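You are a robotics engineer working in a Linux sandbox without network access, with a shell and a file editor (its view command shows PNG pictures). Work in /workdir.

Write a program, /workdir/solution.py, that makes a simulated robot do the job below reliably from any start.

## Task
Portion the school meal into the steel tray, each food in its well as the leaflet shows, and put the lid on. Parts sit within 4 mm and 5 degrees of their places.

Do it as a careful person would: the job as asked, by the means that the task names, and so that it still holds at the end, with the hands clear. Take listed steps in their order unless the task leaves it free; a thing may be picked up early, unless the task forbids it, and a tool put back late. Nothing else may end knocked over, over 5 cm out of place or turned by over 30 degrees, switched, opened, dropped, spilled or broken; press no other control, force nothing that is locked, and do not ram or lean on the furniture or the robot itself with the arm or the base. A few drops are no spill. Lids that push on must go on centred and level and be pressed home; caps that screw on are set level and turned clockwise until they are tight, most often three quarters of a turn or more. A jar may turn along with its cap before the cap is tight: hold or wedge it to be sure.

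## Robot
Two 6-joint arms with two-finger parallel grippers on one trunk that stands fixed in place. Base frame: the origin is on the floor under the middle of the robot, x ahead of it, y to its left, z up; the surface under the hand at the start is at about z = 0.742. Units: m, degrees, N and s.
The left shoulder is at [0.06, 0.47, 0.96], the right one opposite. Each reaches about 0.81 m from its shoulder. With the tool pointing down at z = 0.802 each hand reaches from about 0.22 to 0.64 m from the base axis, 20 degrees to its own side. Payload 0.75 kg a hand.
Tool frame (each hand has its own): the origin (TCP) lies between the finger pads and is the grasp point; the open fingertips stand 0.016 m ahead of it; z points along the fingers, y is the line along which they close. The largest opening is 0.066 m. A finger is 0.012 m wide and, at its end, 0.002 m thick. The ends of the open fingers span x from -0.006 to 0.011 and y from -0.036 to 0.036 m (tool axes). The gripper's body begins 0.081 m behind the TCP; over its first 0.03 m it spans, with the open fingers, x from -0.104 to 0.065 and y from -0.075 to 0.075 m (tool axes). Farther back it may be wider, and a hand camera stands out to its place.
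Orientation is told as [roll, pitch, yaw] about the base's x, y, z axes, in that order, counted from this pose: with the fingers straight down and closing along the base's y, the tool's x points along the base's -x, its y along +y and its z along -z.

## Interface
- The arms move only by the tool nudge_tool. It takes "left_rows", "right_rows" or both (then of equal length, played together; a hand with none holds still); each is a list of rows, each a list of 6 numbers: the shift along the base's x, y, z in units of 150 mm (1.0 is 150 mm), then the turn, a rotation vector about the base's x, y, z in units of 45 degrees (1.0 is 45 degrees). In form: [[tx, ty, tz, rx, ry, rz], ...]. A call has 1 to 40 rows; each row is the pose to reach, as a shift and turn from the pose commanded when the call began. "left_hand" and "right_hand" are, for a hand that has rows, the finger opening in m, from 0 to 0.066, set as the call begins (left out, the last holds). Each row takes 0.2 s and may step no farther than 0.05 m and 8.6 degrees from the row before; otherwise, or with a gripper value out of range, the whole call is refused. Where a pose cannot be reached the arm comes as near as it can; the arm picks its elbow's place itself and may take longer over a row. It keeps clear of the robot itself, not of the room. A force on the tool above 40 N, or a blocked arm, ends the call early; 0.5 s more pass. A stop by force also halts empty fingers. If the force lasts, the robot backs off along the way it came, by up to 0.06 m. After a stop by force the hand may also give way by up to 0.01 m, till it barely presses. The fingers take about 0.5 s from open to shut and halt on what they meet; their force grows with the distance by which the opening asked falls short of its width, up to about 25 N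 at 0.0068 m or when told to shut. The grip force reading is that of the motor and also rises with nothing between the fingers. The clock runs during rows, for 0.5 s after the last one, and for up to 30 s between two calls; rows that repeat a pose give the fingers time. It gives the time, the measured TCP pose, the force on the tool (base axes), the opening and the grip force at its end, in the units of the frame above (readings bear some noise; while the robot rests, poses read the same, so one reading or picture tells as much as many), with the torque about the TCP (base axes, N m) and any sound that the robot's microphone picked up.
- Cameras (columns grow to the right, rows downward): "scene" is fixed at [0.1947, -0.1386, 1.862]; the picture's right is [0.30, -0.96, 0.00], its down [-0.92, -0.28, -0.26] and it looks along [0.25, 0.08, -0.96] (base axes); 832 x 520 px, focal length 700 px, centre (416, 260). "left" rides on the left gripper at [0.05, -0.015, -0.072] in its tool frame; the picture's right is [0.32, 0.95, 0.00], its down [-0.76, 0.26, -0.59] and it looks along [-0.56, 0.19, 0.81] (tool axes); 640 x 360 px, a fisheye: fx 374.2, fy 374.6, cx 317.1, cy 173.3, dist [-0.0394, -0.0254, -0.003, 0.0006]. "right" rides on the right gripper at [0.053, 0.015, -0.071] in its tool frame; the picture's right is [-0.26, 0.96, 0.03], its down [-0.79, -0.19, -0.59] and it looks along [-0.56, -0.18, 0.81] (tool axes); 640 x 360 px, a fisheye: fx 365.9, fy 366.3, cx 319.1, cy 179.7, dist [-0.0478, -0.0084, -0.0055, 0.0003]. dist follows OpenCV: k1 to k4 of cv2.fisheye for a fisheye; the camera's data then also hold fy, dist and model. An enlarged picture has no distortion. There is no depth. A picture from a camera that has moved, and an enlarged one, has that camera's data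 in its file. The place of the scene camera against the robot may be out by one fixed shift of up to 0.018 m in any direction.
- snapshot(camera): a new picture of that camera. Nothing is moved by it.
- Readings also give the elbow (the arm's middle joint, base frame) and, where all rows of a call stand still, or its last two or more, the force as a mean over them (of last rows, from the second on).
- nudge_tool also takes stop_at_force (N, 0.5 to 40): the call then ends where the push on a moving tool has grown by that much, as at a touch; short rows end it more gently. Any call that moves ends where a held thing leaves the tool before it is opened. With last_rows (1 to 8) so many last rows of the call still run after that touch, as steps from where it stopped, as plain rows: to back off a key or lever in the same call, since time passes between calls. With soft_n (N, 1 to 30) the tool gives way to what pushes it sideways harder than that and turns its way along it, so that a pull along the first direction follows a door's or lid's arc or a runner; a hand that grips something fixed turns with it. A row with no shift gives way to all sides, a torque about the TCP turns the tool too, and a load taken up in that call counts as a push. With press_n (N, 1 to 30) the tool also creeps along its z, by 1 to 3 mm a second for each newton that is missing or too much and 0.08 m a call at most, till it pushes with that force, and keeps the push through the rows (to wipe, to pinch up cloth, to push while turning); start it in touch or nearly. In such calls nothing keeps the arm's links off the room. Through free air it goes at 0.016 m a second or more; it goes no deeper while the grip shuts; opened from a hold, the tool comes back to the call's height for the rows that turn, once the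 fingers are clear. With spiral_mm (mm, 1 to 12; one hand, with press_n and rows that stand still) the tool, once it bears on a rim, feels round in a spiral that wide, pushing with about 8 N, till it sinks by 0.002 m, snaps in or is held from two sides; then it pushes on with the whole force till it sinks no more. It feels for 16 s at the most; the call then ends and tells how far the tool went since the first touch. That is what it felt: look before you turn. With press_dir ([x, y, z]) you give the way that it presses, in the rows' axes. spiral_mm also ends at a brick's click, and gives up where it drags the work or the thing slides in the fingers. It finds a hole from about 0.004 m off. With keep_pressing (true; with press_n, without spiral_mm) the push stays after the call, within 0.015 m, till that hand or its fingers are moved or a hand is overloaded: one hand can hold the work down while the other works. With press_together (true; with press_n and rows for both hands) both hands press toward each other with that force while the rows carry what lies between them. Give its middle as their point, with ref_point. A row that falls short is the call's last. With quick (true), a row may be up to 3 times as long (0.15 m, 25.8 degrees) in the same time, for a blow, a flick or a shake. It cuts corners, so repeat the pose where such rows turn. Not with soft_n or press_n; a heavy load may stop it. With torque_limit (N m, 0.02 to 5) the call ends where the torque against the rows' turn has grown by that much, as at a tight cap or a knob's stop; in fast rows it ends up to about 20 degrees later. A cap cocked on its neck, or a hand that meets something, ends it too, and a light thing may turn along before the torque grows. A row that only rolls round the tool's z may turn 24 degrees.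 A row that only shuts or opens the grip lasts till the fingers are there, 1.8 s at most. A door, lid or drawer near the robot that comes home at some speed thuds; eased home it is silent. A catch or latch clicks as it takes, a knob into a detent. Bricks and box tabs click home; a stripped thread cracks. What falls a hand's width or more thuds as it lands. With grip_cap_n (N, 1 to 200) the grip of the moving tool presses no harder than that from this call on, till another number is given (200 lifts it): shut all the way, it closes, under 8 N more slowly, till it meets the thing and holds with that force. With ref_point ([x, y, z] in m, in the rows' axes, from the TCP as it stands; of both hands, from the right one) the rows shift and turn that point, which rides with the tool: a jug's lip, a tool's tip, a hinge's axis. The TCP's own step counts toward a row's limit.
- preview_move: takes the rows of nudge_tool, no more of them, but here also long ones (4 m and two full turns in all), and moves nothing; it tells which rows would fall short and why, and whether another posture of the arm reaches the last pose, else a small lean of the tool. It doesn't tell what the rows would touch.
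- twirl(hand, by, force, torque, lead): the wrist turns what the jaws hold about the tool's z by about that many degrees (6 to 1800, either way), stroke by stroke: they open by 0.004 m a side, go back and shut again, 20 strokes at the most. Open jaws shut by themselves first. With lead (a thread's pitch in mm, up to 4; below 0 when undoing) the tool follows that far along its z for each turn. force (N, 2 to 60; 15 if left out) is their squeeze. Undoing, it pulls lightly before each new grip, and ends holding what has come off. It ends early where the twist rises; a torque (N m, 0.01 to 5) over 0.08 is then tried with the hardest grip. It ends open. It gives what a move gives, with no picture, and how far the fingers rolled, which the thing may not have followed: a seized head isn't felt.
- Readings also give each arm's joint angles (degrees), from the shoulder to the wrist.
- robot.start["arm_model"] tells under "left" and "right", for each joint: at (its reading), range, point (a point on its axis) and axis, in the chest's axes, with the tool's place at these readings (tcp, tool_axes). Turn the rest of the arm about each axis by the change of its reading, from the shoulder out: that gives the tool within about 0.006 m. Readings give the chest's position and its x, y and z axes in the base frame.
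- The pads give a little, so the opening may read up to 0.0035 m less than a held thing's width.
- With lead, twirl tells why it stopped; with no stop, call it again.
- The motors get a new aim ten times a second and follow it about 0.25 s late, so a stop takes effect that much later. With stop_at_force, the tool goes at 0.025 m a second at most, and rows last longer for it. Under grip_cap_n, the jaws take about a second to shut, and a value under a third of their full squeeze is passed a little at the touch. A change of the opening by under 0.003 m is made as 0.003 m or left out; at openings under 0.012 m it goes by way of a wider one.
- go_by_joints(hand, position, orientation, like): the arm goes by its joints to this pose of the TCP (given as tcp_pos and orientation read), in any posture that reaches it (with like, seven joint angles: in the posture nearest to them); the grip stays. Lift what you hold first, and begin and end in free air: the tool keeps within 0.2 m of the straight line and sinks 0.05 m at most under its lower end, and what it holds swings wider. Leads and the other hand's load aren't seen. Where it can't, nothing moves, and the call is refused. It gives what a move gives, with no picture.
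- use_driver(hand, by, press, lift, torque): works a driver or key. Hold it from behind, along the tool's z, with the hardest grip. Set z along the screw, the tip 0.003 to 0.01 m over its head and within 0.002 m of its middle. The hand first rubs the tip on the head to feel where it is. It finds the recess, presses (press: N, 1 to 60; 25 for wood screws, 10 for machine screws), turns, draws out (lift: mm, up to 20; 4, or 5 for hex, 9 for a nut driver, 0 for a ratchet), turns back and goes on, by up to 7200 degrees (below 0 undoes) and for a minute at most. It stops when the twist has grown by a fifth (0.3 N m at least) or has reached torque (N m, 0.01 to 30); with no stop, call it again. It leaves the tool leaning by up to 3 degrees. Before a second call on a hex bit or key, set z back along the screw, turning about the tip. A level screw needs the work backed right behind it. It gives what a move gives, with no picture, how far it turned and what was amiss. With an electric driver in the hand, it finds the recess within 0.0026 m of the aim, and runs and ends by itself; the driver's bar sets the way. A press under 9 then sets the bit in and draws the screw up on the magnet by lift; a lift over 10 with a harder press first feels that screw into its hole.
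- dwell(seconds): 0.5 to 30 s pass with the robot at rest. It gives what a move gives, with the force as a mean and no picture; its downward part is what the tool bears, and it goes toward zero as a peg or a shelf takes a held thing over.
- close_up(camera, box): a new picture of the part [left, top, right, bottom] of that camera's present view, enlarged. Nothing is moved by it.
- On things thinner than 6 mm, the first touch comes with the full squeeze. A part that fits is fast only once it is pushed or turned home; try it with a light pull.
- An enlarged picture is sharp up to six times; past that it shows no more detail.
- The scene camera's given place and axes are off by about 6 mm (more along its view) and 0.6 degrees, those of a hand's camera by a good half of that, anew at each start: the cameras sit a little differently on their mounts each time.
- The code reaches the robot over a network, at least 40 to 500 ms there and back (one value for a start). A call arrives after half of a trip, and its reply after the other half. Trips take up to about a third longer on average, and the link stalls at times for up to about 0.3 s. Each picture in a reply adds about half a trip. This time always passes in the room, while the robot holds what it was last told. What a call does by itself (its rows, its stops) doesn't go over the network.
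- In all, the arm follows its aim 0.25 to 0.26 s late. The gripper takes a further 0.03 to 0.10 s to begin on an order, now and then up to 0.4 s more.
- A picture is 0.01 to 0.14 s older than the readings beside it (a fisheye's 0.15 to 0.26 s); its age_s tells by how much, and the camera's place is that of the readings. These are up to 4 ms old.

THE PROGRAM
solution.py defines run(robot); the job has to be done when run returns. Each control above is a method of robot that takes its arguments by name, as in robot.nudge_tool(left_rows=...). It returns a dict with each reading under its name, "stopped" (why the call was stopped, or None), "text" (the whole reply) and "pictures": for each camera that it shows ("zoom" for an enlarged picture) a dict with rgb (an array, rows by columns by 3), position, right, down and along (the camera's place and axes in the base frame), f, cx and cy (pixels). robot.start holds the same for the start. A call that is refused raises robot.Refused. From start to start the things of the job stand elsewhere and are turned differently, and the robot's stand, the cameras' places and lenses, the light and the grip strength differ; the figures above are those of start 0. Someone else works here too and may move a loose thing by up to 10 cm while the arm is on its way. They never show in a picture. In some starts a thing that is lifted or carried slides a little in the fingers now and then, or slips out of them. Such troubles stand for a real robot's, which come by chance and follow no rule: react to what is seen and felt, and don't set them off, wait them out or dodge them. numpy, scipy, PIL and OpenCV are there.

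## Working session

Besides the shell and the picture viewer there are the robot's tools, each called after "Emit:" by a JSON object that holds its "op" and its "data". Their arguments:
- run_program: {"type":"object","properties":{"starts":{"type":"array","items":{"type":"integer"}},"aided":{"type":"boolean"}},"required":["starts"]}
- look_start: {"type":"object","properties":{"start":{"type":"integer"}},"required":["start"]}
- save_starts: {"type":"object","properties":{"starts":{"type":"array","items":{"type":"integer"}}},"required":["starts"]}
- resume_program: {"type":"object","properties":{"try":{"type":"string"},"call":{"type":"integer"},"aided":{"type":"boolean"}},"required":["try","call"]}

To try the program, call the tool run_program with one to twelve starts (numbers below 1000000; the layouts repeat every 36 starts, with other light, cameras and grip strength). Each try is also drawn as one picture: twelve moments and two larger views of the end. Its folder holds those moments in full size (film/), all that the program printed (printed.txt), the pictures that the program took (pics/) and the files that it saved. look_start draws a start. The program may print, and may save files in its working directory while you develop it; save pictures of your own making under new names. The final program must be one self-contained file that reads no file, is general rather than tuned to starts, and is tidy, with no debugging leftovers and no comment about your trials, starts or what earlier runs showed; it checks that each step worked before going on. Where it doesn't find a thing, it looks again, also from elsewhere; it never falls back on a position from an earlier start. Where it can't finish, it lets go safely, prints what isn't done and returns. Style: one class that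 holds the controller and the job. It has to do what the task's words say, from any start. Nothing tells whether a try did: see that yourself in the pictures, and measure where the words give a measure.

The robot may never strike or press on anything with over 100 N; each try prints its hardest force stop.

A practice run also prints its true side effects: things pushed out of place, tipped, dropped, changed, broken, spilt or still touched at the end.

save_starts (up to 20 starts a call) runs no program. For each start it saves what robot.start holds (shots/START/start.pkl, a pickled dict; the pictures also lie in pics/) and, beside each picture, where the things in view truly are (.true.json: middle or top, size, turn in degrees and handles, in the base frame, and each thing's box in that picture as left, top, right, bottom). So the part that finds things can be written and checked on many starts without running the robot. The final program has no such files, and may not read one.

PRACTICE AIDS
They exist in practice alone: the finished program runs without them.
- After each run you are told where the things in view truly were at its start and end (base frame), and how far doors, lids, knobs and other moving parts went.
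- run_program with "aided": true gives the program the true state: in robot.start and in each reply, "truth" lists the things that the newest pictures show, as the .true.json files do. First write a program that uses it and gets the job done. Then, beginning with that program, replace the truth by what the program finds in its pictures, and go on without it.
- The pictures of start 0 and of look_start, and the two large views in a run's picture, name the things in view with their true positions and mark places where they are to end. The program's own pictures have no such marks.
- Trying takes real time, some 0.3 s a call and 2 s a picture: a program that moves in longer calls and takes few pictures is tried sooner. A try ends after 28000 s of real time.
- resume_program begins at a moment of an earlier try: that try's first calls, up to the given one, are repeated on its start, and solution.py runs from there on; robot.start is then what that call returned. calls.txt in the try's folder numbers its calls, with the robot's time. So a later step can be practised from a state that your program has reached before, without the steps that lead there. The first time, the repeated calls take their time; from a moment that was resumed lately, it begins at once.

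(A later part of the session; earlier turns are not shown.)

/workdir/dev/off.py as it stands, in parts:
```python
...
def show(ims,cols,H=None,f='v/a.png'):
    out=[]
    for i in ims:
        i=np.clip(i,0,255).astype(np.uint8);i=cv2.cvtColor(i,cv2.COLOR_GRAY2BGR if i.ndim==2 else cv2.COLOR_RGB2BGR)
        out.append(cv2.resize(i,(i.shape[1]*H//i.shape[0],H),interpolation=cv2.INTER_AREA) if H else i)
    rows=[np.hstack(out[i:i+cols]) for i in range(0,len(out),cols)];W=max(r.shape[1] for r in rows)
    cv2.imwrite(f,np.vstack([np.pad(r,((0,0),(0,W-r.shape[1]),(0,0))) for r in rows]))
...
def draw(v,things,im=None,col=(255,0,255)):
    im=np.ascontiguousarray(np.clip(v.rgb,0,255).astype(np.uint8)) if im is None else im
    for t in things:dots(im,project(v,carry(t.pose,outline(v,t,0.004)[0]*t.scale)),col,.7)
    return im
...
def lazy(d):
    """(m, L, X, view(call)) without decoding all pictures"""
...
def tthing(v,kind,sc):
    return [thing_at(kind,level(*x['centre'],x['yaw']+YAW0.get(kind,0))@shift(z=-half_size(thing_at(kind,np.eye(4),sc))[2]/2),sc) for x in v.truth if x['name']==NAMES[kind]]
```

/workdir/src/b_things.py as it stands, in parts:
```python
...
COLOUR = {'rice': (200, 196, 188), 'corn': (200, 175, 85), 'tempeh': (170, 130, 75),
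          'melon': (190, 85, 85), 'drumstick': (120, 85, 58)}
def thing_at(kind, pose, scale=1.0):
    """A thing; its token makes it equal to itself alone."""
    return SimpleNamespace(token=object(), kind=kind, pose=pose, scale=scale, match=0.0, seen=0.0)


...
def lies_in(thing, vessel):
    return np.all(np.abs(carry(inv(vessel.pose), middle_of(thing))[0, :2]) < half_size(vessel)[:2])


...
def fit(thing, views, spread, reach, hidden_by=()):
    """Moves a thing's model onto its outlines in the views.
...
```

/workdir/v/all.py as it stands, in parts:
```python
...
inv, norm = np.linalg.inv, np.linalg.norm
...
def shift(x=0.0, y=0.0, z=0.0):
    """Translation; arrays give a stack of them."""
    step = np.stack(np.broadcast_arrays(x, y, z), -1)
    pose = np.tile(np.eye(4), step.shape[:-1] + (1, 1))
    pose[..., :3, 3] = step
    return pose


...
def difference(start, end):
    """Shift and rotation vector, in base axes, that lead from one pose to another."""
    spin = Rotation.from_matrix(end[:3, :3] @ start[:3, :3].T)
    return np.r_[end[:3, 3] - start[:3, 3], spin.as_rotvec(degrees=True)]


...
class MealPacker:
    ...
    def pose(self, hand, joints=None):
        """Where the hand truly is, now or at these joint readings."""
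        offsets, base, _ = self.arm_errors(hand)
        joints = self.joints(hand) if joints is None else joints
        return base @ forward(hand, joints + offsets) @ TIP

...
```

```bash
cd /workdir && cat src/c_plan.py src/f_slide.py
```

```text
# ---------------------------------------------------------------------------------- planning

# The leaflet's steps in their order: each food with the place of its foot in the tray.
MENU = [('rice', 51.5, -42.4, 0), ('rice', 4.6, -42.4, 0), ('rice', 98.3, -42.4, 0),
        ('corn', -85.8, 49.4, 0), ('drumstick', 87.8, 49.2, 0),
        ('melon', -80.8, -41.9, 0), ('tempeh', 0.5, 49.5, 0), ('tempeh', 0.5, 49.5, 16)]
# The holds on each food: where the pads bear (x and z), the hand's yaw, the width, and a cost.
HOLDS = {'rice': [(0, 20, 0, 45.5, 0)], 'corn': [(0, 21, 0, 47, 0)],
         'tempeh': [(0, 9.5, 0, 38.5, 0), (0, 12, 0, 38.5, 14)],
         'drumstick': [(-14, 16.5, yaw, 45, 0) for yaw in (0, 180)],
         'melon': [(-1.5, 14.5, yaw, 42.5, 0) for yaw in (0, 180)]
         + [(-1.5, 14.5, yaw, 58.5, 12) for yaw in (90, 270)]}
GENTLE, EMPTY = 5, 0.02  # the grip on food in newtons; the opening under which none is held
MAP_CORNER, MAP_CELLS = np.array([-0.2, -1.2]), (1300, 2100)  # the map has cells of 1 mm
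MARGINS = (-2, 0, 1, 2, 4, 7)
CROWDING = np.array([np.inf, 45, 25, 15, 8, 3, 0])  # cost by the number of margins that are kept
AWKWARD = 60  # the cost of a move above which it pays to shift other things first
TRAY_TURNS, PAN_TURNS = np.arange(-120, 121, 10), np.arange(-24, 25, 12)
TRUNK = np.transpose(grid((-0.2, 0.165), (-0.6, 0.6), [0.915]))
# The lid is taken from the side, one finger over and one under it.
SIDEWAYS = turn('y', 90) @ turn('z', 90)
BITE, DROOP, SKIRT, OVERSHOOT = 0.046, 4.0, 0.006, 0.012
# Pitches of the hand to choose from, open and shut on the lid: for taking it and for leaving it.
TAKING, LEAVING = np.array([[18, 8], [30, 14], [42, 20]]), np.array([[36, 14], [30, 11], [42, 20]])


def cheapest(ways):
    return min(ways, key=lambda way: way.cost, default=SimpleNamespace(cost=np.inf))


def hand_points(opening):
    """Points on the fingers, and a little outside the gripper's rail, housing, camera and wrist."""
    depths = np.r_[0:0.051:0.005, 0.06, 0.075]
    blocks = [((-0.033, 0.033), np.linspace(-0.08, 0.08, 5), (-0.093, -0.135)),
              ((-0.13, -0.1, -0.065), (-0.04, 0.04), (-0.1, -0.17)),
              ((0.05, 0.08), (-0.04, 0.04), (-0.07, -0.12)),
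              ((-0.04, 0.04), (-0.04, 0.04), (-0.2, -0.25))]
    return np.vstack([finger_points(opening, side, depths) for side in (-1, 1)]
                     + [np.transpose(grid(*block)) for block in blocks])


def food_grips(food):
    """Hand poses on a food, in rows that are alike by its symmetry, with each row's width and cost."""
    hold, lean, cant = grid(range(len(HOLDS[food.kind])), np.arange(-48, 49, 6), (-6, 0, 6))
    x, z, yaw, width, cost = np.array(HOLDS[food.kind])[hold].T
    size = food.scale / 1000
    grips = (level(x * size, 0, z * size, yaw) @ TOOL_DOWN @ turn('x', cant) @ turn('y', lean)
             @ shift(z=0.0055))
    return (turn('z', np.arange(0, 360, PERIOD[food.kind])) @ grips[:, None], size * width[:, None],
            cost + (lean / 10) ** 2 + 3 * np.abs(cant))


def vessel_grips(vessel):
    """Hand poses that pinch the tray's rim or dividers, or the pan's wall, and their costs."""
    if vessel.kind == 'tray':
        spots = np.array([(x, DIVIDER, 0) for x in (0, 0.02, 0.075, 0.1)]
                         + [(x, 0.045, 90) for x in (-0.137, -0.0447, 0.0447, 0.137)]
                         + [(x, -0.044, 90) for x in (-0.137, 0.137)]
                         + [(0, 0.098, 0), (0, -0.098, 0)])
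        height, cant = RIM - 0.016, 0
    else:
        along = np.linspace(-0.1, 0.1, 7)
        spots = np.array([spot for a in along for s in (-1, 1)
                          for spot in ((a * 1.15, s * 0.134, 90 + 90 * s), (s * 0.149, a, 90 * s))])
        height, cant = 0.01, 20
    spot, flip, lean = grid(range(len(spots)), (0, 180), np.arange(-40, 41, 10))
    x, y, yaw = spots[spot].T
    return (level(x * vessel.scale, y * vessel.scale, height * vessel.scale, yaw) @ turn('x', cant)
            @ TOOL_DOWN @ turn('y', lean) @ turn('z', flip)), (lean / 10) ** 2


def lid_grips(lid):
    """Ways to take the lid, each with a frame on its edge whose x points inward."""
    side, along, heading, roll = grid((0, 90, 180, 270), np.linspace(-0.1, 0.1, 11),
                                      np.arange(-30, 31, 15), (0, 180))
    depth, length = half_size(lid)[np.array([side // 90 % 2, 1 - side // 90 % 2])]
    lever = along * np.cos(np.radians(heading)) + depth * np.sin(np.radians(heading))
    return [SimpleNamespace(edge=turn('z', side[i]) @ shift(-depth[i], along[i]), across=2 * depth[i],
                            heading=heading[i], roll=roll[i],
                            cost=(heading[i] / 8) ** 2 + (lever[i] / 0.012) ** 2)
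            for i in np.flatnonzero((np.abs(lever) < 0.05) & (np.abs(along) < length - 0.045))]


def at_edge(grip, x, z, pitch, opening=WIDE):
    """The hand's pose in the frame of the lid's edge, with its lower fingertip at x and z."""
    return (turn('z', grip.heading) @ shift(x, 0, z) @ turn('y', pitch) @ shift(z=opening / 2)
            @ SIDEWAYS @ turn('z', grip.roll))


def taking_lid(grip, pitches):
    """Hand poses in the lid's frame: before its edge, under it, and bearing it."""
    slope, _ = np.radians(pitches)
    return grip.edge @ at_edge(
        grip, np.array([-0.03, BITE * np.cos(slope), BITE]),
        np.array([-0.01, -0.004 - BITE * np.sin(slope), 0.0028 * pitches[1] - 0.014]), pitches[[0, 0, 1]])


def holding_lid(grip):
    """The pose of the shut hand in the lid's frame."""
    return grip.edge @ at_edge(grip, BITE, 0.004, -DROOP, 0.009)


def hinged(grip, pitches):
    """The lid's pose relative to its seat, when it leans on the rim opposite the grip."""
    hinge = grip.edge @ shift(grip.across - 0.005, 0, SKIRT)
    return shift(z=-0.004) @ hinge @ turn('y', pitches[1] + DROOP) @ inv(hinge)


def leaving_lid(grip, pitches):
    """Hand poses in the frame of the lid's seat: holding it hinged up, lowering it, and clear."""
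    lowered = at_edge(grip, BITE * np.cos(np.radians(pitches[0])) - 0.004, SKIRT + 0.006, pitches[0])
    return np.array([hinged(grip, pitches) @ holding_lid(grip), grip.edge @ lowered,
                     grip.edge @ shift(-0.06) @ lowered])


def underside(thing, part=1.0):
    """Points all over a thing's foot."""
    x, y = grid(*[np.linspace(-part, part, int(h / 0.012) + 2) * h for h in half_size(thing)[:2]])
    return carry(thing.pose, np.c_[x, y, 0 * x])


def rim_of(vessel):
    """Points round a vessel, in its own frame."""
    foot = carry(inv(vessel.pose), underside(vessel))
    sides = np.sum(np.abs(foot[:, :2]) > 0.99 * half_size(vessel)[:2], 1, keepdims=True)
    return (foot * np.where(sides == 2, 0.96, 1))[sides[:, 0] > 0]


def stretch(hand, wrists, spare=0.0):
    """The cost of having the wrist at these points; infinite where it can't also rise from there."""
    span = spare + np.maximum(*[norm(wrists + [0, 0, up] - SHOULDER[hand], axis=-1) for up in (0, 0.06)])
    roomy = norm((wrists - SHOULDER[hand])[..., :2], axis=-1) > 0.15 + spare
    return np.where(roomy & (span < 0.6), 600 * np.maximum(span - 0.589, 0), np.inf)


def wrist_of(poses):
    return (poses @ inv(TIP) @ shift(z=-WRIST))[..., :3, 3]


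def cells(points):
    index = np.clip((points[..., :2] - MAP_CORNER) * 1000 + 0.5, 0, np.subtract(MAP_CELLS, 1))
    return tuple(np.moveaxis(index.astype(np.int32), -1, 0))


def paint(chart, points, value):
    cv2.fillConvexPoly(chart, cv2.convexHull(np.c_[cells(points)[::-1]]), value)


def grown(chart, cell_count):
    """A map with its high parts widened, or narrowed for a count below zero."""
    brush = cv2.getStructuringElement(cv2.MORPH_ELLIPSE, (2 * abs(cell_count) + 1,) * 2)
    return (cv2.dilate if cell_count > 0 else cv2.erode)(chart, brush)


def relief(table, things):
    """A map of heights in millimetres, with these things standing on a table of that height."""
    chart = np.full(MAP_CELLS, table, np.int16)
    for thing in things:
        layers = [body(thing)]
        for depth in np.linspace(0, 1, 10) if thing.kind in ('tray', 'pan') else ():
            if thing.kind == 'tray':
                inset, z = 1000 * WELL_TAPER * depth, 1000 * (RIM + (WELL_FLOOR - RIM) * depth)
                hollows = [ring(a - inset, b - inset, r - inset, z, x, y) for a, b, r, x, y in WELLS]
            else:
                inset, z = 6 + 14 * depth, 1000 * (PAN_RIM + (PAN_FLOOR - PAN_RIM) * depth)
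                hollows = [ring(160 - inset, 145 - inset, 29 - inset, z)]
            layers += [carry(thing.pose, hollow * thing.scale) for hollow in hollows]
        for points in layers:
            paint(chart, points, int(1000 * points[:, 2].max()))
    return chart


def crowding(charts, poses, openings):
    """The cost of each hand pose by how close it comes to things, given a map for each margin."""
    shut, spread = hand_points(0), hand_points(1) - hand_points(0)
    points = carry(poses, shut + spread * np.reshape(openings, (-1, 1, 1)))
    where, heights = cells(points), 1000 * points[..., 2]
    return CROWDING[sum(np.all(heights > chart[where], -1) for chart in charts)]


def map_table(views, height, things):
    """Maps of the table top and of the ground's height, on which all unknown things count as tall."""
    half = np.array(MAP_CELLS) / 2000
    plan = plan_view([without(view, things) for view in views], (*MAP_CORNER + half, height), half,
                     0.005)
    known = np.zeros(MAP_CELLS, np.uint8)
    for thing in things:
        paint(known, body(thing), 1)
    green = cv2.resize(evidence(plan, 'table'), MAP_CELLS[::-1])
    parts = ndimage.label(grown(grown((green > 0.6).astype(np.uint8) | grown(known, 25), -15), 15))[0]
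    top = np.zeros(MAP_CELLS, np.uint8)
    bare = (parts == parts[cells(things[0].pose[:3, 3])]) & (green > 0.6)
    cv2.fillConvexPoly(top, cv2.convexHull(cv2.findNonZero(bare.astype(np.uint8))), 1)
    behind = np.maximum.accumulate(top) & (np.arange(MAP_CELLS[1]) > cells(SHOULDER['right'])[1])
    clutter = grown(grown((top | behind) & (green < 0.35) & (grown(known, 15) == 0), -25), 33)
    ground = int(1000 * height) + 300 * clutter.astype(np.int16)
    paint(ground, TRUNK, int(1000 * TRUNK[0, 2]))
    return top, ground

    # ------------------------------------------------------------------ sliding tray and pan

    def slide_paths(self, vessel, yaws, *ignored):
        """Staying put and all clear ways along which a vessel can slide, as rows of poses."""
        self.chart(vessel, *self.foods, *ignored)
        blocked = (grown(self.charts[-1], 5) > self.ground.min()).astype(np.uint8)
        if vessel is self.tray:
            paint(blocked, underside(thing_at('pan', self.pan_home, self.pan.scale), 1.05), 1)
        x, y, yaw, late = grid(*[np.arange(-0.24, 0.241, 0.015)] * 2, yaws, (1, 3))
        ends, rim = shift(x, y) @ vessel.pose @ turn('z', yaw), rim_of(vessel)
        clear = (self.table_top[cells(carry(ends, 0.7 * rim))].all(1) & ((late == 1) | (yaw != 0))
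                 & ~blocked[cells(carry(ends, rim))].any(1))
        x, y, yaw, late = (a[clear, None] for a in (x, y, yaw, late))
        share = np.linspace(0.125, 1, 8)
        paths = shift(x * share, y * share) @ vessel.pose @ turn('z', yaw * share ** late)
        paint(blocked, underside(vessel, 1.03), 0)
        return np.r_[[[vessel.pose] * 8], paths[~blocked[cells(carry(paths, rim))].any((1, 2))]]

    def slide_costs(self, vessel, paths):
        """The cost of each path by its length, its turn and how far it ends over the table's edge."""
        change = inv(vessel.pose) @ paths[:, -1]
        borne = self.table_top[cells(carry(paths[:, -1], 0.9 * rim_of(vessel)))].mean(1)
        return 150 * norm(change[:, :3, 3], axis=1) + 0.2 * np.abs(yaw_of(change)) + 100 * (1 - borne)

    def slide_grip(self, vessel, path):
        """Cost, hand and grip of the best way to draw a vessel along a path."""
        grips, cost = vessel_grips(vessel)
        move, arm = difference(vessel.pose, path[-1]), (vessel.pose @ grips - vessel.pose)[:, :3, 3]
        heading = move[:3] / (norm(move[:3]) + 0.01)
        cost = (cost + 300 * norm(np.cross(arm, heading)[:, 2:], axis=1)
                + 5 * abs(move[5]) * norm(arm[:, :2], axis=1) + 150 * np.maximum(-arm @ heading, 0))
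        self.chart(vessel)
        ways = []
        for hand in HANDS:
            poses = np.array([vessel.pose, path[3], path[-1]])[:, None] @ grips
            steady = np.abs(np.diff(self.joints_for(hand, poses), axis=0)).max((0, 2)) < 120
            total = np.where(steady, cost + self.effort(hand, poses, 0.035).max(0), np.inf)
            ways.append((total.min(), hand, grips[total.argmin()]))
        return min(ways, key=lambda way: way[0])

    def slide(self, vessel, path):
        cost, hand, grip = self.slide_grip(vessel, path)
        self.say('slide', vessel.kind, hand, cost, difference(vessel.pose, path[-1]), grip[:3, 3]) #DEV
        self.chart()
        self.park(OTHER[hand])
        self.travel(hand, vessel.pose @ grip, opening=0.035)
        self.confirm(vessel, self.look('scene', middle_of(vessel), 0.2))
        self.settle(hand, vessel.pose @ grip, 0.002)
        self.set_fingers(hand, 0, hold=4, grip_cap_n=200)
        self.say('pinch', self.gap(hand), self.reading[hand + '_contact_force']) #DEV
        if not 0.001 < self.gap(hand) < 0.025:
            raise RuntimeError(f'the {vessel.kind} is not between the fingers')
        self.glide(hand, *path @ grip, step=0.008)
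        self.say('slid', self.gap(hand), self.reading[hand + '_contact_force']) #DEV
        self.set_fingers(hand, 0.035)
        self.glide(hand, shift(z=0.05) @ self.pose(hand))
        self.relocate(vessel, path[-1])

    def reach_costs(self, food, things, moves):
        """For each hand, the least cost of gripping a food among things, after each move of them all."""
        grips, widths, cost = food_grips(food)
        chart, hands = relief(self.ground.min(), things), (food.pose @ grips).reshape(-1, 4, 4)
        cost = np.repeat(cost, grips.shape[1]) + crowding(
            [grown(chart, margin) for margin in MARGINS], hands, np.repeat(widths + 0.005, grips.shape[1]))
        wrists = carry(moves, wrist_of(hands[cost < 70]))
        return [np.min(stretch(hand, wrists, 0.006) + cost[cost < 70], 1, initial=300) for hand in HANDS]

    def serving_costs(self, poses):
        """For each pose of the tray, the cost to the right hand of filling all its wells."""
        meal = [thing_at(kind, self.place_of(i), self.tray.scale) for i, (kind, *_) in enumerate(MENU)]
        return sum(self.reach_costs(food, [self.tray] + meal[:i], poses @ inv(self.tray.pose))[1]
                   for i, food in enumerate(meal))

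    def fetching_costs(self, poses, wanted=()):
        """For each pose of the pan, the cost of getting its food to the right hand."""
        pan = self.pan
        spots = carry(poses, 0.7 * rim_of(pan))
        left, right = (norm((spots - SHOULDER[hand])[..., :2], axis=2) for hand in HANDS)
        relay = 12 + (np.maximum(np.maximum(left, right).min(1) - 0.585, 0) / 0.009) ** 2
        foods, total = [food for food in self.foods if lies_in(food, pan)], np.zeros(len(poses))
        for food in foods:
            left, right = self.reach_costs(food, [pan] + [f for f in foods if f is not food],
                                           poses @ inv(pan.pose))
            total += np.minimum(right, 0.5 * left + relay) * (1 / len(wanted) if food in wanted else 0.3)
        return total

    def plan_tray(self):
        """The path to a better place for the tray, or None if it is well placed. The place must
        also leave the pan room to come within reach, and the hand room for the lid."""
        tray, home = self.tray, self.tray.pose
        pans = self.slide_paths(self.pan, PAN_TURNS, tray)
        fetching = self.fetching_costs(pans[:, -1]) + self.slide_costs(self.pan, pans)
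        rims = carry(pans[:, -1], rim_of(self.pan))
        paths = self.slide_paths(tray, TRAY_TURNS)
        costs = self.serving_costs(paths[:, -1]) + self.slide_costs(tray, paths)
        has_room = np.any(np.abs(paths[1:, -1] - home).max((1, 2)) < 1e-6)
        costs[0] += -25 if has_room else 60
        best, lowest = 0, np.inf
        self.plan_log = [round(float(costs[0])), len(paths)] #DEV
        for _ in range(40):
            i = costs.argmin()
            if costs[i] + fetching.min() >= lowest - 10:
                break
            pose = paths[i, -1]
            cost = costs[i] + (0.5 * self.slide_grip(tray, paths[i])[0] if i else 0)
            apart = np.any(np.abs(carry(inv(pose), rims)[..., :2]) > half_size(tray)[:2] + 0.016, 2)
            cost += np.min(fetching[apart.all(1)], initial=fetching[0])
            if cost < lowest:
                tray.pose = pose
                cost += np.mean(([way.cost for way in self.lid_ways()] + [150] * 8)[:8])
                tray.pose = home
            if cost < lowest:
                best, lowest = i, cost
                self.plan_log[2:] = [_, round(float(costs[i])), round(float(cost))] #DEV
            change = inv(pose) @ paths[:, -1]
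            alike = (norm(change[:, :3, 3], axis=1) < 0.03) & (np.abs(yaw_of(change)) < 15)
            costs[alike if i else 0] = np.inf
        return paths[best] if best else None

    def plan_pan(self, wanted):
        """The path to a place where the pan's food is handier, or None if there is none."""
        paths = self.slide_paths(self.pan, PAN_TURNS)
        costs = self.fetching_costs(paths[:, -1], wanted) + self.slide_costs(self.pan, paths)
        for i in np.argsort(costs)[:12]:
            if costs[i] < costs[0] - 6 and np.isfinite(self.slide_grip(self.pan, paths[i])[0]):
                return paths[i]
        return None
```

```bash
cd /workdir && cat dev/x6.py dev/rec.py dev/off.py dev/sub.py; ls runs | tail -30; du -sh runs
```

```text
class Dev(Base):
    def gl(s,hand,goal,F,neutral,step=0.012):
        path=s.track(hand,[goal],step);side=np.zeros(6);aims=[]
        for before,j in zip(path,path[1:]):
            side=np.clip(side+(j-before)/0.1,-1,1);sag,fr=joint_lag(j);aims.append(j+sag+s.bias[hand]+side*fr*F)
        if neutral:aims+=[aims[-1]]*(neutral-1)+[j+sag+s.bias[hand]]
        s.send(hand,forward(hand,np.array(aims)),hold=1 if neutral else 2)
    def run(s):
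        np.set_printoptions(precision=2,suppress=True,linewidth=170)
        h='right';rng=np.random.default_rng(1)
        s.jump('left',s.joints('left'));s.swing('left',PARKED);s.jump(h,s.joints(h))
        goals=[shift(*SHOULDER[h])@turn('z',rng.uniform(20,50))@level(rng.uniform(.36,.57),0,-.1,rng.uniform(-40,40))@TOOL_DOWN for _ in range(14)]
        F=np.array([1,1,.65,.6,.4,.8])
        for name,f,neutral in [('old',1,0),('n1',F,1),('n2',F,2),('n3',F*.8,3)]:
            R=[];Q=[]
            for g in goals:
                s.swing(h,s.joints_for(h,shift(z=.04)@g),hold=1,opening=.05);E=[]
                err=lambda:difference(g,s.pose(h))[:3]*1e3
                q0=s.joints(h);s.gl(h,g,f,neutral);E.append(err());qg=s.joints_for(h,g);Q.append((s.joints(h)-qg)*np.sign(qg-q0))
                for _ in range(2):
                    p=s.pose(h);a=p[:3,2]*.2157;d=-err()/1e3;d[2]=0
                    s.gl(h,displaced(p,np.r_[d,np.degrees(np.cross(a,d))/(a@a)]),f,min(neutral,1));E.append(err())
                s.set_fingers(h,.04,hold=3,grip_cap_n=5);E.append(err());R.append(E)
            R=np.array(R);s.say(name,'lat',str(np.sqrt((R[...,:2]**2).sum(2).mean(0))),'z',str(R[...,2].mean(0)),str(R[...,2].std(0)));s.say('   over',str(np.mean(Q,0)),str(np.std(Q,0)))

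import pickle as _pk, traceback as _tb
class Rec:
    def __init__(s,robot):
        s._r=robot;s.start=robot.start;s.Refused=robot.Refused;s.log=[('start',{},s._pack(robot.start))];s.last=robot.start;s.truth=robot.start.get('truth',[])
    def _pack(s,r):
        r=dict(r);r['pictures']={k:dict(c,rgb=cv2.imencode('.png',np.asarray(c['rgb']))[1]) for k,c in r.get('pictures',{}).items()};return r
    def __getattr__(s,n):
        def f(**kw):
            try:r=getattr(s._r,n)(**kw)
            except s.Refused as e:
                s.log.append((n,kw,str(e)));print('REFUSED',len(s.log)-1,n,e);raise
            s.log.append((n,kw,s._pack(r)));s.last=r
            if r.get('stopped'):print('STOP',len(s.log)-1,r['stopped'])
            return r
        return f
def run(robot):
    rec=Rec(robot);m=Dev(rec)
    try:m.run()
    except Exception:print(_tb.format_exc())
    finally:_pk.dump(dict(log=rec.log,errors=m.errors,extra=getattr(m,'extra',None)),open('log.pkl','wb'))
def thing(r,name,k=0):
    t=[x for x in r['truth'] if x['name']==name]
    return t[k] if len(t)>k else None
"""offline helpers: load(run dir) -> (packer with calibration, views, log)"""
import sys,glob,pickle,time,os
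os.chdir('/workdir')
exec(compile(''.join(open(f).read() for f in sorted(glob.glob('src/*.py'))),'/workdir/v/all.py','exec'))
open('v/all.py','w').write(''.join(open(f).read() for f in sorted(glob.glob('src/*.py'))))
np.set_printoptions(precision=2,suppress=True,linewidth=170)
def unpack(r):return dict(r,pictures={k:dict(c,rgb=cv2.imdecode(c['rgb'],1)) for k,c in r['pictures'].items()})
class Fake:
    Refused=KeyError
    def close_up(s,**kw):return s.next
def load(d,pick=None):
    D=pickle.load(open(d+'/log.pkl','rb'));L=D['log'];f=Fake();f.start=unpack(L[0][2]);m=MealPacker(f);m.say=m.note=lambda *a:None;m.errors=D['errors'];V=[];m.extra=D.get('extra')
    for i,(n,kw,r) in enumerate(L):
        if isinstance(r,str):continue
        if 'left_tcp_pos' in r:m.reading=r
        if n=='close_up' and (pick is None or pick(i,len(V))):
            f.next=unpack(r);v=m.picture(kw['camera'],(0,0.1),1);v.call=i;v.truth=r.get('truth');V.append(v)
    m.balance_colours(V[:24])
    return m,[m.develop(v) for v in V],L
def truths(L,name):
    for n,kw,r in L:
        t=[x for x in (r.get('truth',[]) if not isinstance(r,str) else []) if x['name']==name]
        if t:return t
def show(ims,cols,H=None,f='v/a.png'):
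    out=[]
    for i in ims:
        i=np.clip(i,0,255).astype(np.uint8);i=cv2.cvtColor(i,cv2.COLOR_GRAY2BGR if i.ndim==2 else cv2.COLOR_RGB2BGR)
        out.append(cv2.resize(i,(i.shape[1]*H//i.shape[0],H),interpolation=cv2.INTER_AREA) if H else i)
    rows=[np.hstack(out[i:i+cols]) for i in range(0,len(out),cols)];W=max(r.shape[1] for r in rows)
    cv2.imwrite(f,np.vstack([np.pad(r,((0,0),(0,W-r.shape[1]),(0,0))) for r in rows]))
def dots(im,uv,col=(255,0,255),r=1):
    for p in np.clip(np.reshape(uv,(-1,2)),-99,9999):cv2.circle(im,(int(round(p[0]*8)),int(round(p[1]*8))),int(r*8),col,-1,cv2.LINE_AA,3)
    return im
if os.path.exists('v/a.png'):os.remove('v/a.png')

NAMES={'tray':'school meal tray','lid':'school meal tray lid','pan':'serving pan','rice':'rice round','corn':'corn cob piece','tempeh':'tempeh block','melon':'watermelon piece','drumstick':'fried drumstick'}
YAW0={'tray':90,'lid':90,'pan':90,'melon':90}
def true_pose(kind,t):return level(*t['centre'][:2],t['foot_top_z'][0],t['yaw']+YAW0.get(kind,0))
def draw(v,things,im=None,col=(255,0,255)):
    im=np.ascontiguousarray(np.clip(v.rgb,0,255).astype(np.uint8)) if im is None else im
    for t in things:dots(im,project(v,carry(t.pose,outline(v,t,0.004)[0]*t.scale)),col,.7)
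    return im
def crop(v,p,r,n=300,things=()):
    z=p-v.pose[:3,3];d=norm(z);z=z/d;x=np.cross(v.pose[:3,1],z);x/=norm(x);y=np.cross(z,x)
    X,Y=np.meshgrid(np.linspace(-r,r,n),np.linspace(-r,r,n));im=v.rgb.clip(0,255).astype(np.uint8)
    im=np.ascontiguousarray(sample(im,project(v,p+X[...,None]*x+Y[...,None]*y)))
    P=np.eye(4);P[:3]=np.c_[x,y,z,v.pose[:3,3]];w=SimpleNamespace(pose=P,centre=np.full(2,n/2-.5),focal=d*n/2/r)
    for t,c in zip(things,[(255,0,255),(0,255,255),(255,255,0)]*5):draw(w,[t],im,c)
    return im
def loadx(d):
    m,V,L=load(d);C={v.call:v for v in V}
    return m,C,L,[(c,SimpleNamespace(**a),SimpleNamespace(**b)) for c,a,b in m.extra]
def replay(L):
    """per nudge: (call, hand, commanded joint path, measured joints, kw, reading)"""
    m=MealPacker.__new__(MealPacker);m.reading=L[0][2];aim={h:m.read_tcp(h) for h in HANDS};o=[]
    for i,(n,kw,r) in enumerate(L):
        if isinstance(r,str) or n not in('nudge_tool','go_by_joints'):continue
        m.reading=r
        if n=='go_by_joints':aim[kw['hand']]=frame(kw['position'],Rotation.from_euler('xyz',kw['orientation'],degrees=True))@TOOL_DOWN;continue
        h='left' if 'left_rows' in kw else 'right';P=np.array([displaced(aim[h],np.array(x)*np.repeat([.15,45],3)) for x in kw[h+'_rows']]);aim[h]=P[-1]
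        o.append((i,h,inverse(h,P,m.flipped(h)),m.joints(h),kw,r))
        if r['stopped']:aim[h]=m.read_tcp(h)
    return o
def slim(d):
    f=d+'/slim.pkl'
    if not os.path.exists(f):
        D=pickle.load(open(d+'/log.pkl','rb'))
        for e in D['log']:
            if not isinstance(e[2],str):
                for c in e[2]['pictures'].values():c['rgb']=None
        pickle.dump(D,open(f,'wb'))
    return pickle.load(open(f,'rb'))
def lazy(d):
    """(m, L, X, view(call)) without decoding all pictures"""
    D=pickle.load(open(d+'/log.pkl','rb'));L=D['log']
    f=Fake();f.start=unpack(L[0][2]);m=MealPacker(f);m.say=m.note=lambda *a:None;m.errors=D['errors']
    X=[(c,SimpleNamespace(**a),SimpleNamespace(**b)) for c,a,b in D.get('extra') or []]
    def view(i):
        m.reading=next(e[2] for e in L[i::-1] if not isinstance(e[2],str) and 'left_tcp_pos' in e[2])
        f.next=unpack(L[i][2]);v=m.picture(L[i][1]['camera'],(0,0.1),1);v.call=i;v.truth=L[i][2].get('truth');return v
    m.pics=[i for i,e in enumerate(L) if e[0]=='close_up']
    if len(m.errors)!=len(ERROR_SIZE):
        m.errors=0*ERROR_SIZE
        if not os.path.exists(d+'/err.npy'):m.solve_errors([view(i) for i in m.pics[:24]]);np.save(d+'/err.npy',m.errors)
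        m.errors=np.load(d+'/err.npy')
    m.balance_colours([view(i) for i in m.pics[:24]])
    return m,L,X,view
def tthing(v,kind,sc):
    return [thing_at(kind,level(*x['centre'],x['yaw']+YAW0.get(kind,0))@shift(z=-half_size(thing_at(kind,np.eye(4),sc))[2]/2),sc) for x in v.truth if x['name']==NAMES[kind]]
def sub(f,a,b):
    f='/workdir/'+f;s=open(f).read();assert s.count(a)==1,(f,s.count(a),a);open(f,'w').write(s.replace(a,b))
def cut(f,a,b,new):
    """replace from a up to (not including) b"""
    f='/workdir/'+f;s=open(f).read();assert s.count(a)==1,(f,s.count(a),a);i=s.index(a);j=s.index(b,i+1) if b else len(s);open(f,'w').write(s[:i]+new+s[j:])
015_start37
015_start41
016_start43
016_start47
016_start51
016_start52
016_start53
016_start58
016_start61
016_start62
016_start65
016_start68
016_start74
016_start86
017_start1
018_start14
019_start14
020_start3
020_start7
021_start14
021_start3
021_start7
022_start11
022_start14
022_start15
022_start4
023_start4
024_start4
025_start15
025_start4
3.2G	runs
```

View /workdir/start0/pics/000_scene.png

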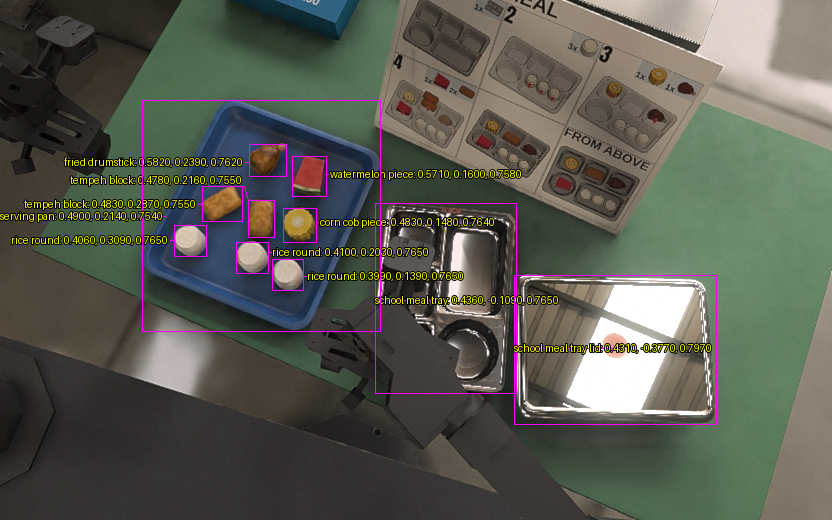

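```bash
cd /workdir; cat dev/t16.py; cat dev/t13.py dev/t12.py; ls dev
```

```text
"""offline dry run of the planning on saved starts"""
from w import *
def dry(m):
    o=[];m.pan_home=m.pan.pose;g=[thing_at(t.kind,t.pose,t.scale) for t in (m.pan,m.tray)]
    def slide(v,p):
        c,h,_=m.slide_grip(v,p);d=difference(v.pose,p[-1]);o.append('%s(%.0f,%.0f,%.0f %s%.0f)'%(v.kind.upper(),d[0]*1e3,d[1]*1e3,d[5],h[0],c));m.relocate(v,p[-1])
    def transfer(w):
        was=w.food.pose;m.foods.remove(w.food);m.foods.append(w.food);w.food.pose=w.goal
        o.append(('%s%s%.0f'%(w.food.kind[0],'' if w.hand=='right' else 'L',w.cost)) if lies_in(w.food,m.tray) else '>%s%.0f'%(w.food.kind[0],w.cost))
    m.slide,m.transfer,m.survey,m.refind=slide,transfer,lambda:0,lambda *a:0
    try:m.portion()
    except RuntimeError as e:o.append('FAIL '+str(e))
    return o
if __name__=='__main__':
  for n in list(map(int,sys.argv[1:])) or range(36):
    m=shot_world(n);t0=time.time()
    paint(m.table_top,np.vstack([underside(t,1.15) for t in (m.pan,m.tray)]+[np.c_[np.argwhere(m.table_top[::10,::10])/100+MAP_CORNER,np.zeros(int(m.table_top[::10,::10].sum()))]]),1)
    print(n,*dry(m),'%.0fs'%(time.time()-t0),flush=True)
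from off import *
m,C,L,X=loadx(sys.argv[1])
ims=[]
for c in map(int,sys.argv[4:]):
    im=C[c].rgb.clip(0,255).astype(np.uint8).copy();cv2.putText(im,str(c),(4,30),0,1,(255,255,0),2);ims.append(im)
show(ims,int(sys.argv[2]),int(sys.argv[3]))
from off import *
d=sys.argv[1];a,b=map(int,sys.argv[2:4])
L=pickle.load(open(d+'/log.pkl','rb'))['log']
for i in range(a,min(b,len(L))):
    n,kw,r=L[i]
    if isinstance(r,str):print(i,n,'REF',r);continue
    h='left' if 'left_rows' in kw or kw.get('hand')=='left' else 'right'
    if n=='close_up':print(i,n,kw);continue
    print(i,n,h,len(kw.get(h+'_rows',[])),np.array(r[h+'_joint angles'])[[0,1,3,4,5,6]],np.array(r[h+'_tcp_pos']),r['time_s'],r['stopped'], r['text'][:300].split('\n')[0] if len(sys.argv)>4 else '')
base.py
bench.py
cal1.py
cal2.py
cam.py
e1.py
e2.py
e3.py
e4.py
e5.py
e6.py
e7.py
e8.py
e9.py
fit1.py
kin.py
lag.py
lag2.py
lib.py
meas.py
mk.py
mk2.py
o1.py
off.py
rec.py
shapefit.py
shapefit2.py
shapefit3.py
sub.py
t1.py
t10.py
t11.py
t12.py
t13.py
t14.py
t15.py
t16.py
t17.py
t18.py
t19.py
t2.py
t20.py
t21.py
t22.py
t23.py
t24.py
t25.py
t26.py
t27.py
t28.py
t29.py
t3.py
t30.py
t31.py
t32.py
t33.py
t34.py
t35.py
t36.py
t37.py
t38.py
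t39.py
t4.py
t5.py
t6.py
t7.py
t8.py
t9.py
top.py
w.py
x0.py
x1.py
x2.py
x3.py
x4.py
x5.py
x6.py
```

```bash
cd /workdir && cp -r src v/src_c5 && cd dev && cat > t40.py <<'E'
"""tray from the hand's wide picture, relative to the held food"""
from off import *
rng=np.random.default_rng(0)
for d in sys.argv[1:]:
    m,L,X,view=lazy(d);print(d)
    sc=[b.scale for c,a,b in X if b.kind=='tray'][0];n=0
    for i in m.pics[24:]:
        if L[i][1]['camera']=='scene' or L[i-1][0]!='close_up' or L[i-1][1]['camera']!='scene' or L[i+1][0]!='close_up':continue
        g=[(a,b) for c,a,b in X if c==i+1]
        if not g or g[0][0].kind not in COLOUR:continue
        v,w=view(i),view(i+1);k=g[0][0].kind
        T=tthing(view(i-1),'tray',sc)
        F=tthing(w,k,sc)
        if not T or not F:continue
        T=T[0];F=min(F,key=lambda f:norm(f.pose[:3,3]-g[0][1].pose[:3,3]))
        if not lies_in(F,T):continue
        f=fit(g[0][1],[w],np.array([1,1,1,700,700,1200,0])*.002,.006)
        o=f.pose[:3,3]-F.pose[:3,3]
        guess=thing_at('tray',shift(*(o+rng.normal(0,.002,3)*[1,1,.5]))@T.pose,sc)
        t=fit(guess,[v],(.004,.004,.002,0,0,1.5,0),.008,[f]+tthing(view(i-1),'lid',sc))
        at=inv(T.pose)@F.pose
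        e=difference(at,inv(t.pose)@f.pose)*[1e3,1e3,1e3,1,1,1]
        bad=thing_at('tray',shift(.02,.015)@guess.pose,sc);b=fit(bad,[v],(.004,.004,.002,0,0,1.5,0),.008,[f])
        print(i,k[:4],'m%.2f s%.2f'%(t.match,t.seen),'bad m%.2f'%b.match,'food m%.2f'%f.match,'rel',e[:3].round(1),'tray',(difference(T.pose,t.pose)*[1e3,1e3,1e3,1,1,1])[[0,1,2,5]].round(1))
        n+=1
        if n==3 and d==sys.argv[1]:show([draw(v,[t,f])],1)
        if n>7:break
E
python t40.py runs/022_start4 runs/022_start11 runs/022_start14 runs/022_start15
```

```text
runs/022_start4
105 rice m0.80 s0.33 bad m0.25 food m0.84 rel [ 1.1 -0.6 -1.7] tray [-1.8  1.9 -1.3 -0.1]
132 rice m0.61 s0.24 bad m0.21 food m0.90 rel [ 0.8  1.4 -0.1] tray [ 0.2  0.8 -2.9 -0.3]
181 rice m0.74 s0.21 bad m0.27 food m0.94 rel [-1.1  1.1  0.1] tray [-2.5  3.7 -3.5 -0.6]
233 corn m0.79 s0.25 bad m0.32 food m0.87 rel [ 0.4 -3.8  0.6] tray [-2.1  1.8  0.7 -0.4]
289 drum m0.80 s0.30 bad m0.37 food m0.79 rel [-1.7  0.3 -0.6] tray [-2.8  2.3 -2.2 -0.4]
315 drum m0.75 s0.28 bad m0.29 food m0.83 rel [-0.2  0.  -0.3] tray [-2.8  1.7 -2.   0.2]
342 drum m0.80 s0.29 bad m0.26 food m0.80 rel [-0.7  1.3 -0.3] tray [-1.9  2.  -2.1 -0.2]
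368 drum m0.76 s0.29 bad m0.31 food m0.83 rel [-0.8  0.1 -0.5] tray [-2.7  1.7 -1.8 -0.1]
runs/022_start11
104 rice m0.68 s0.65 bad m0.28 food m0.84 rel [-0.3  0.   0.5] tray [ 4.2 -1.9 -3.4  0.2]
138 rice m0.77 s0.45 bad m0.41 food m0.97 rel [ 1.1 -1.3 -0.6] tray [ 3.4 -3.4 -2.3  0.2]
169 rice m0.77 s0.45 bad m0.30 food m0.90 rel [ 1.1 -2.  -0.4] tray [ 3.3 -3.2 -2.4  0.3]
201 rice m0.78 s0.51 bad m0.22 food m0.87 rel [-0.   0.2 -0.3] tray [ 3.4 -3.4 -2.9  0.1]
233 rice m0.69 s0.39 bad m0.22 food m0.94 rel [-2.8 -1.8  0.3] tray [ 3.9 -1.  -2.   0.2]
267 rice m0.72 s0.64 bad m0.31 food m0.77 rel [-2.2 -1.1  0.2] tray [ 2.8 -2.7 -3.2  0.4]
299 rice m0.78 s0.28 bad m0.29 food m0.95 rel [-1.  -0.6  0.4] tray [ 3.5 -0.7 -3.6  0.3]
363 corn m0.66 s0.40 bad m0.19 food m0.74 rel [ 0.7 -0.7  0.8] tray [ 3.6 -2.6 -2.6  0.5]
runs/022_start14Traceback (most recent call last):
  File "/workdir/dev/t40.py", line 6, in <module>
    sc=[b.scale for c,a,b in X if b.kind=='tray'][0];n=0
       ~~~~~~~~~~~~~~~~~~~~~~~~~~~~~~~~~~~~~~~~~~^^^
IndexError: list index out of range
```

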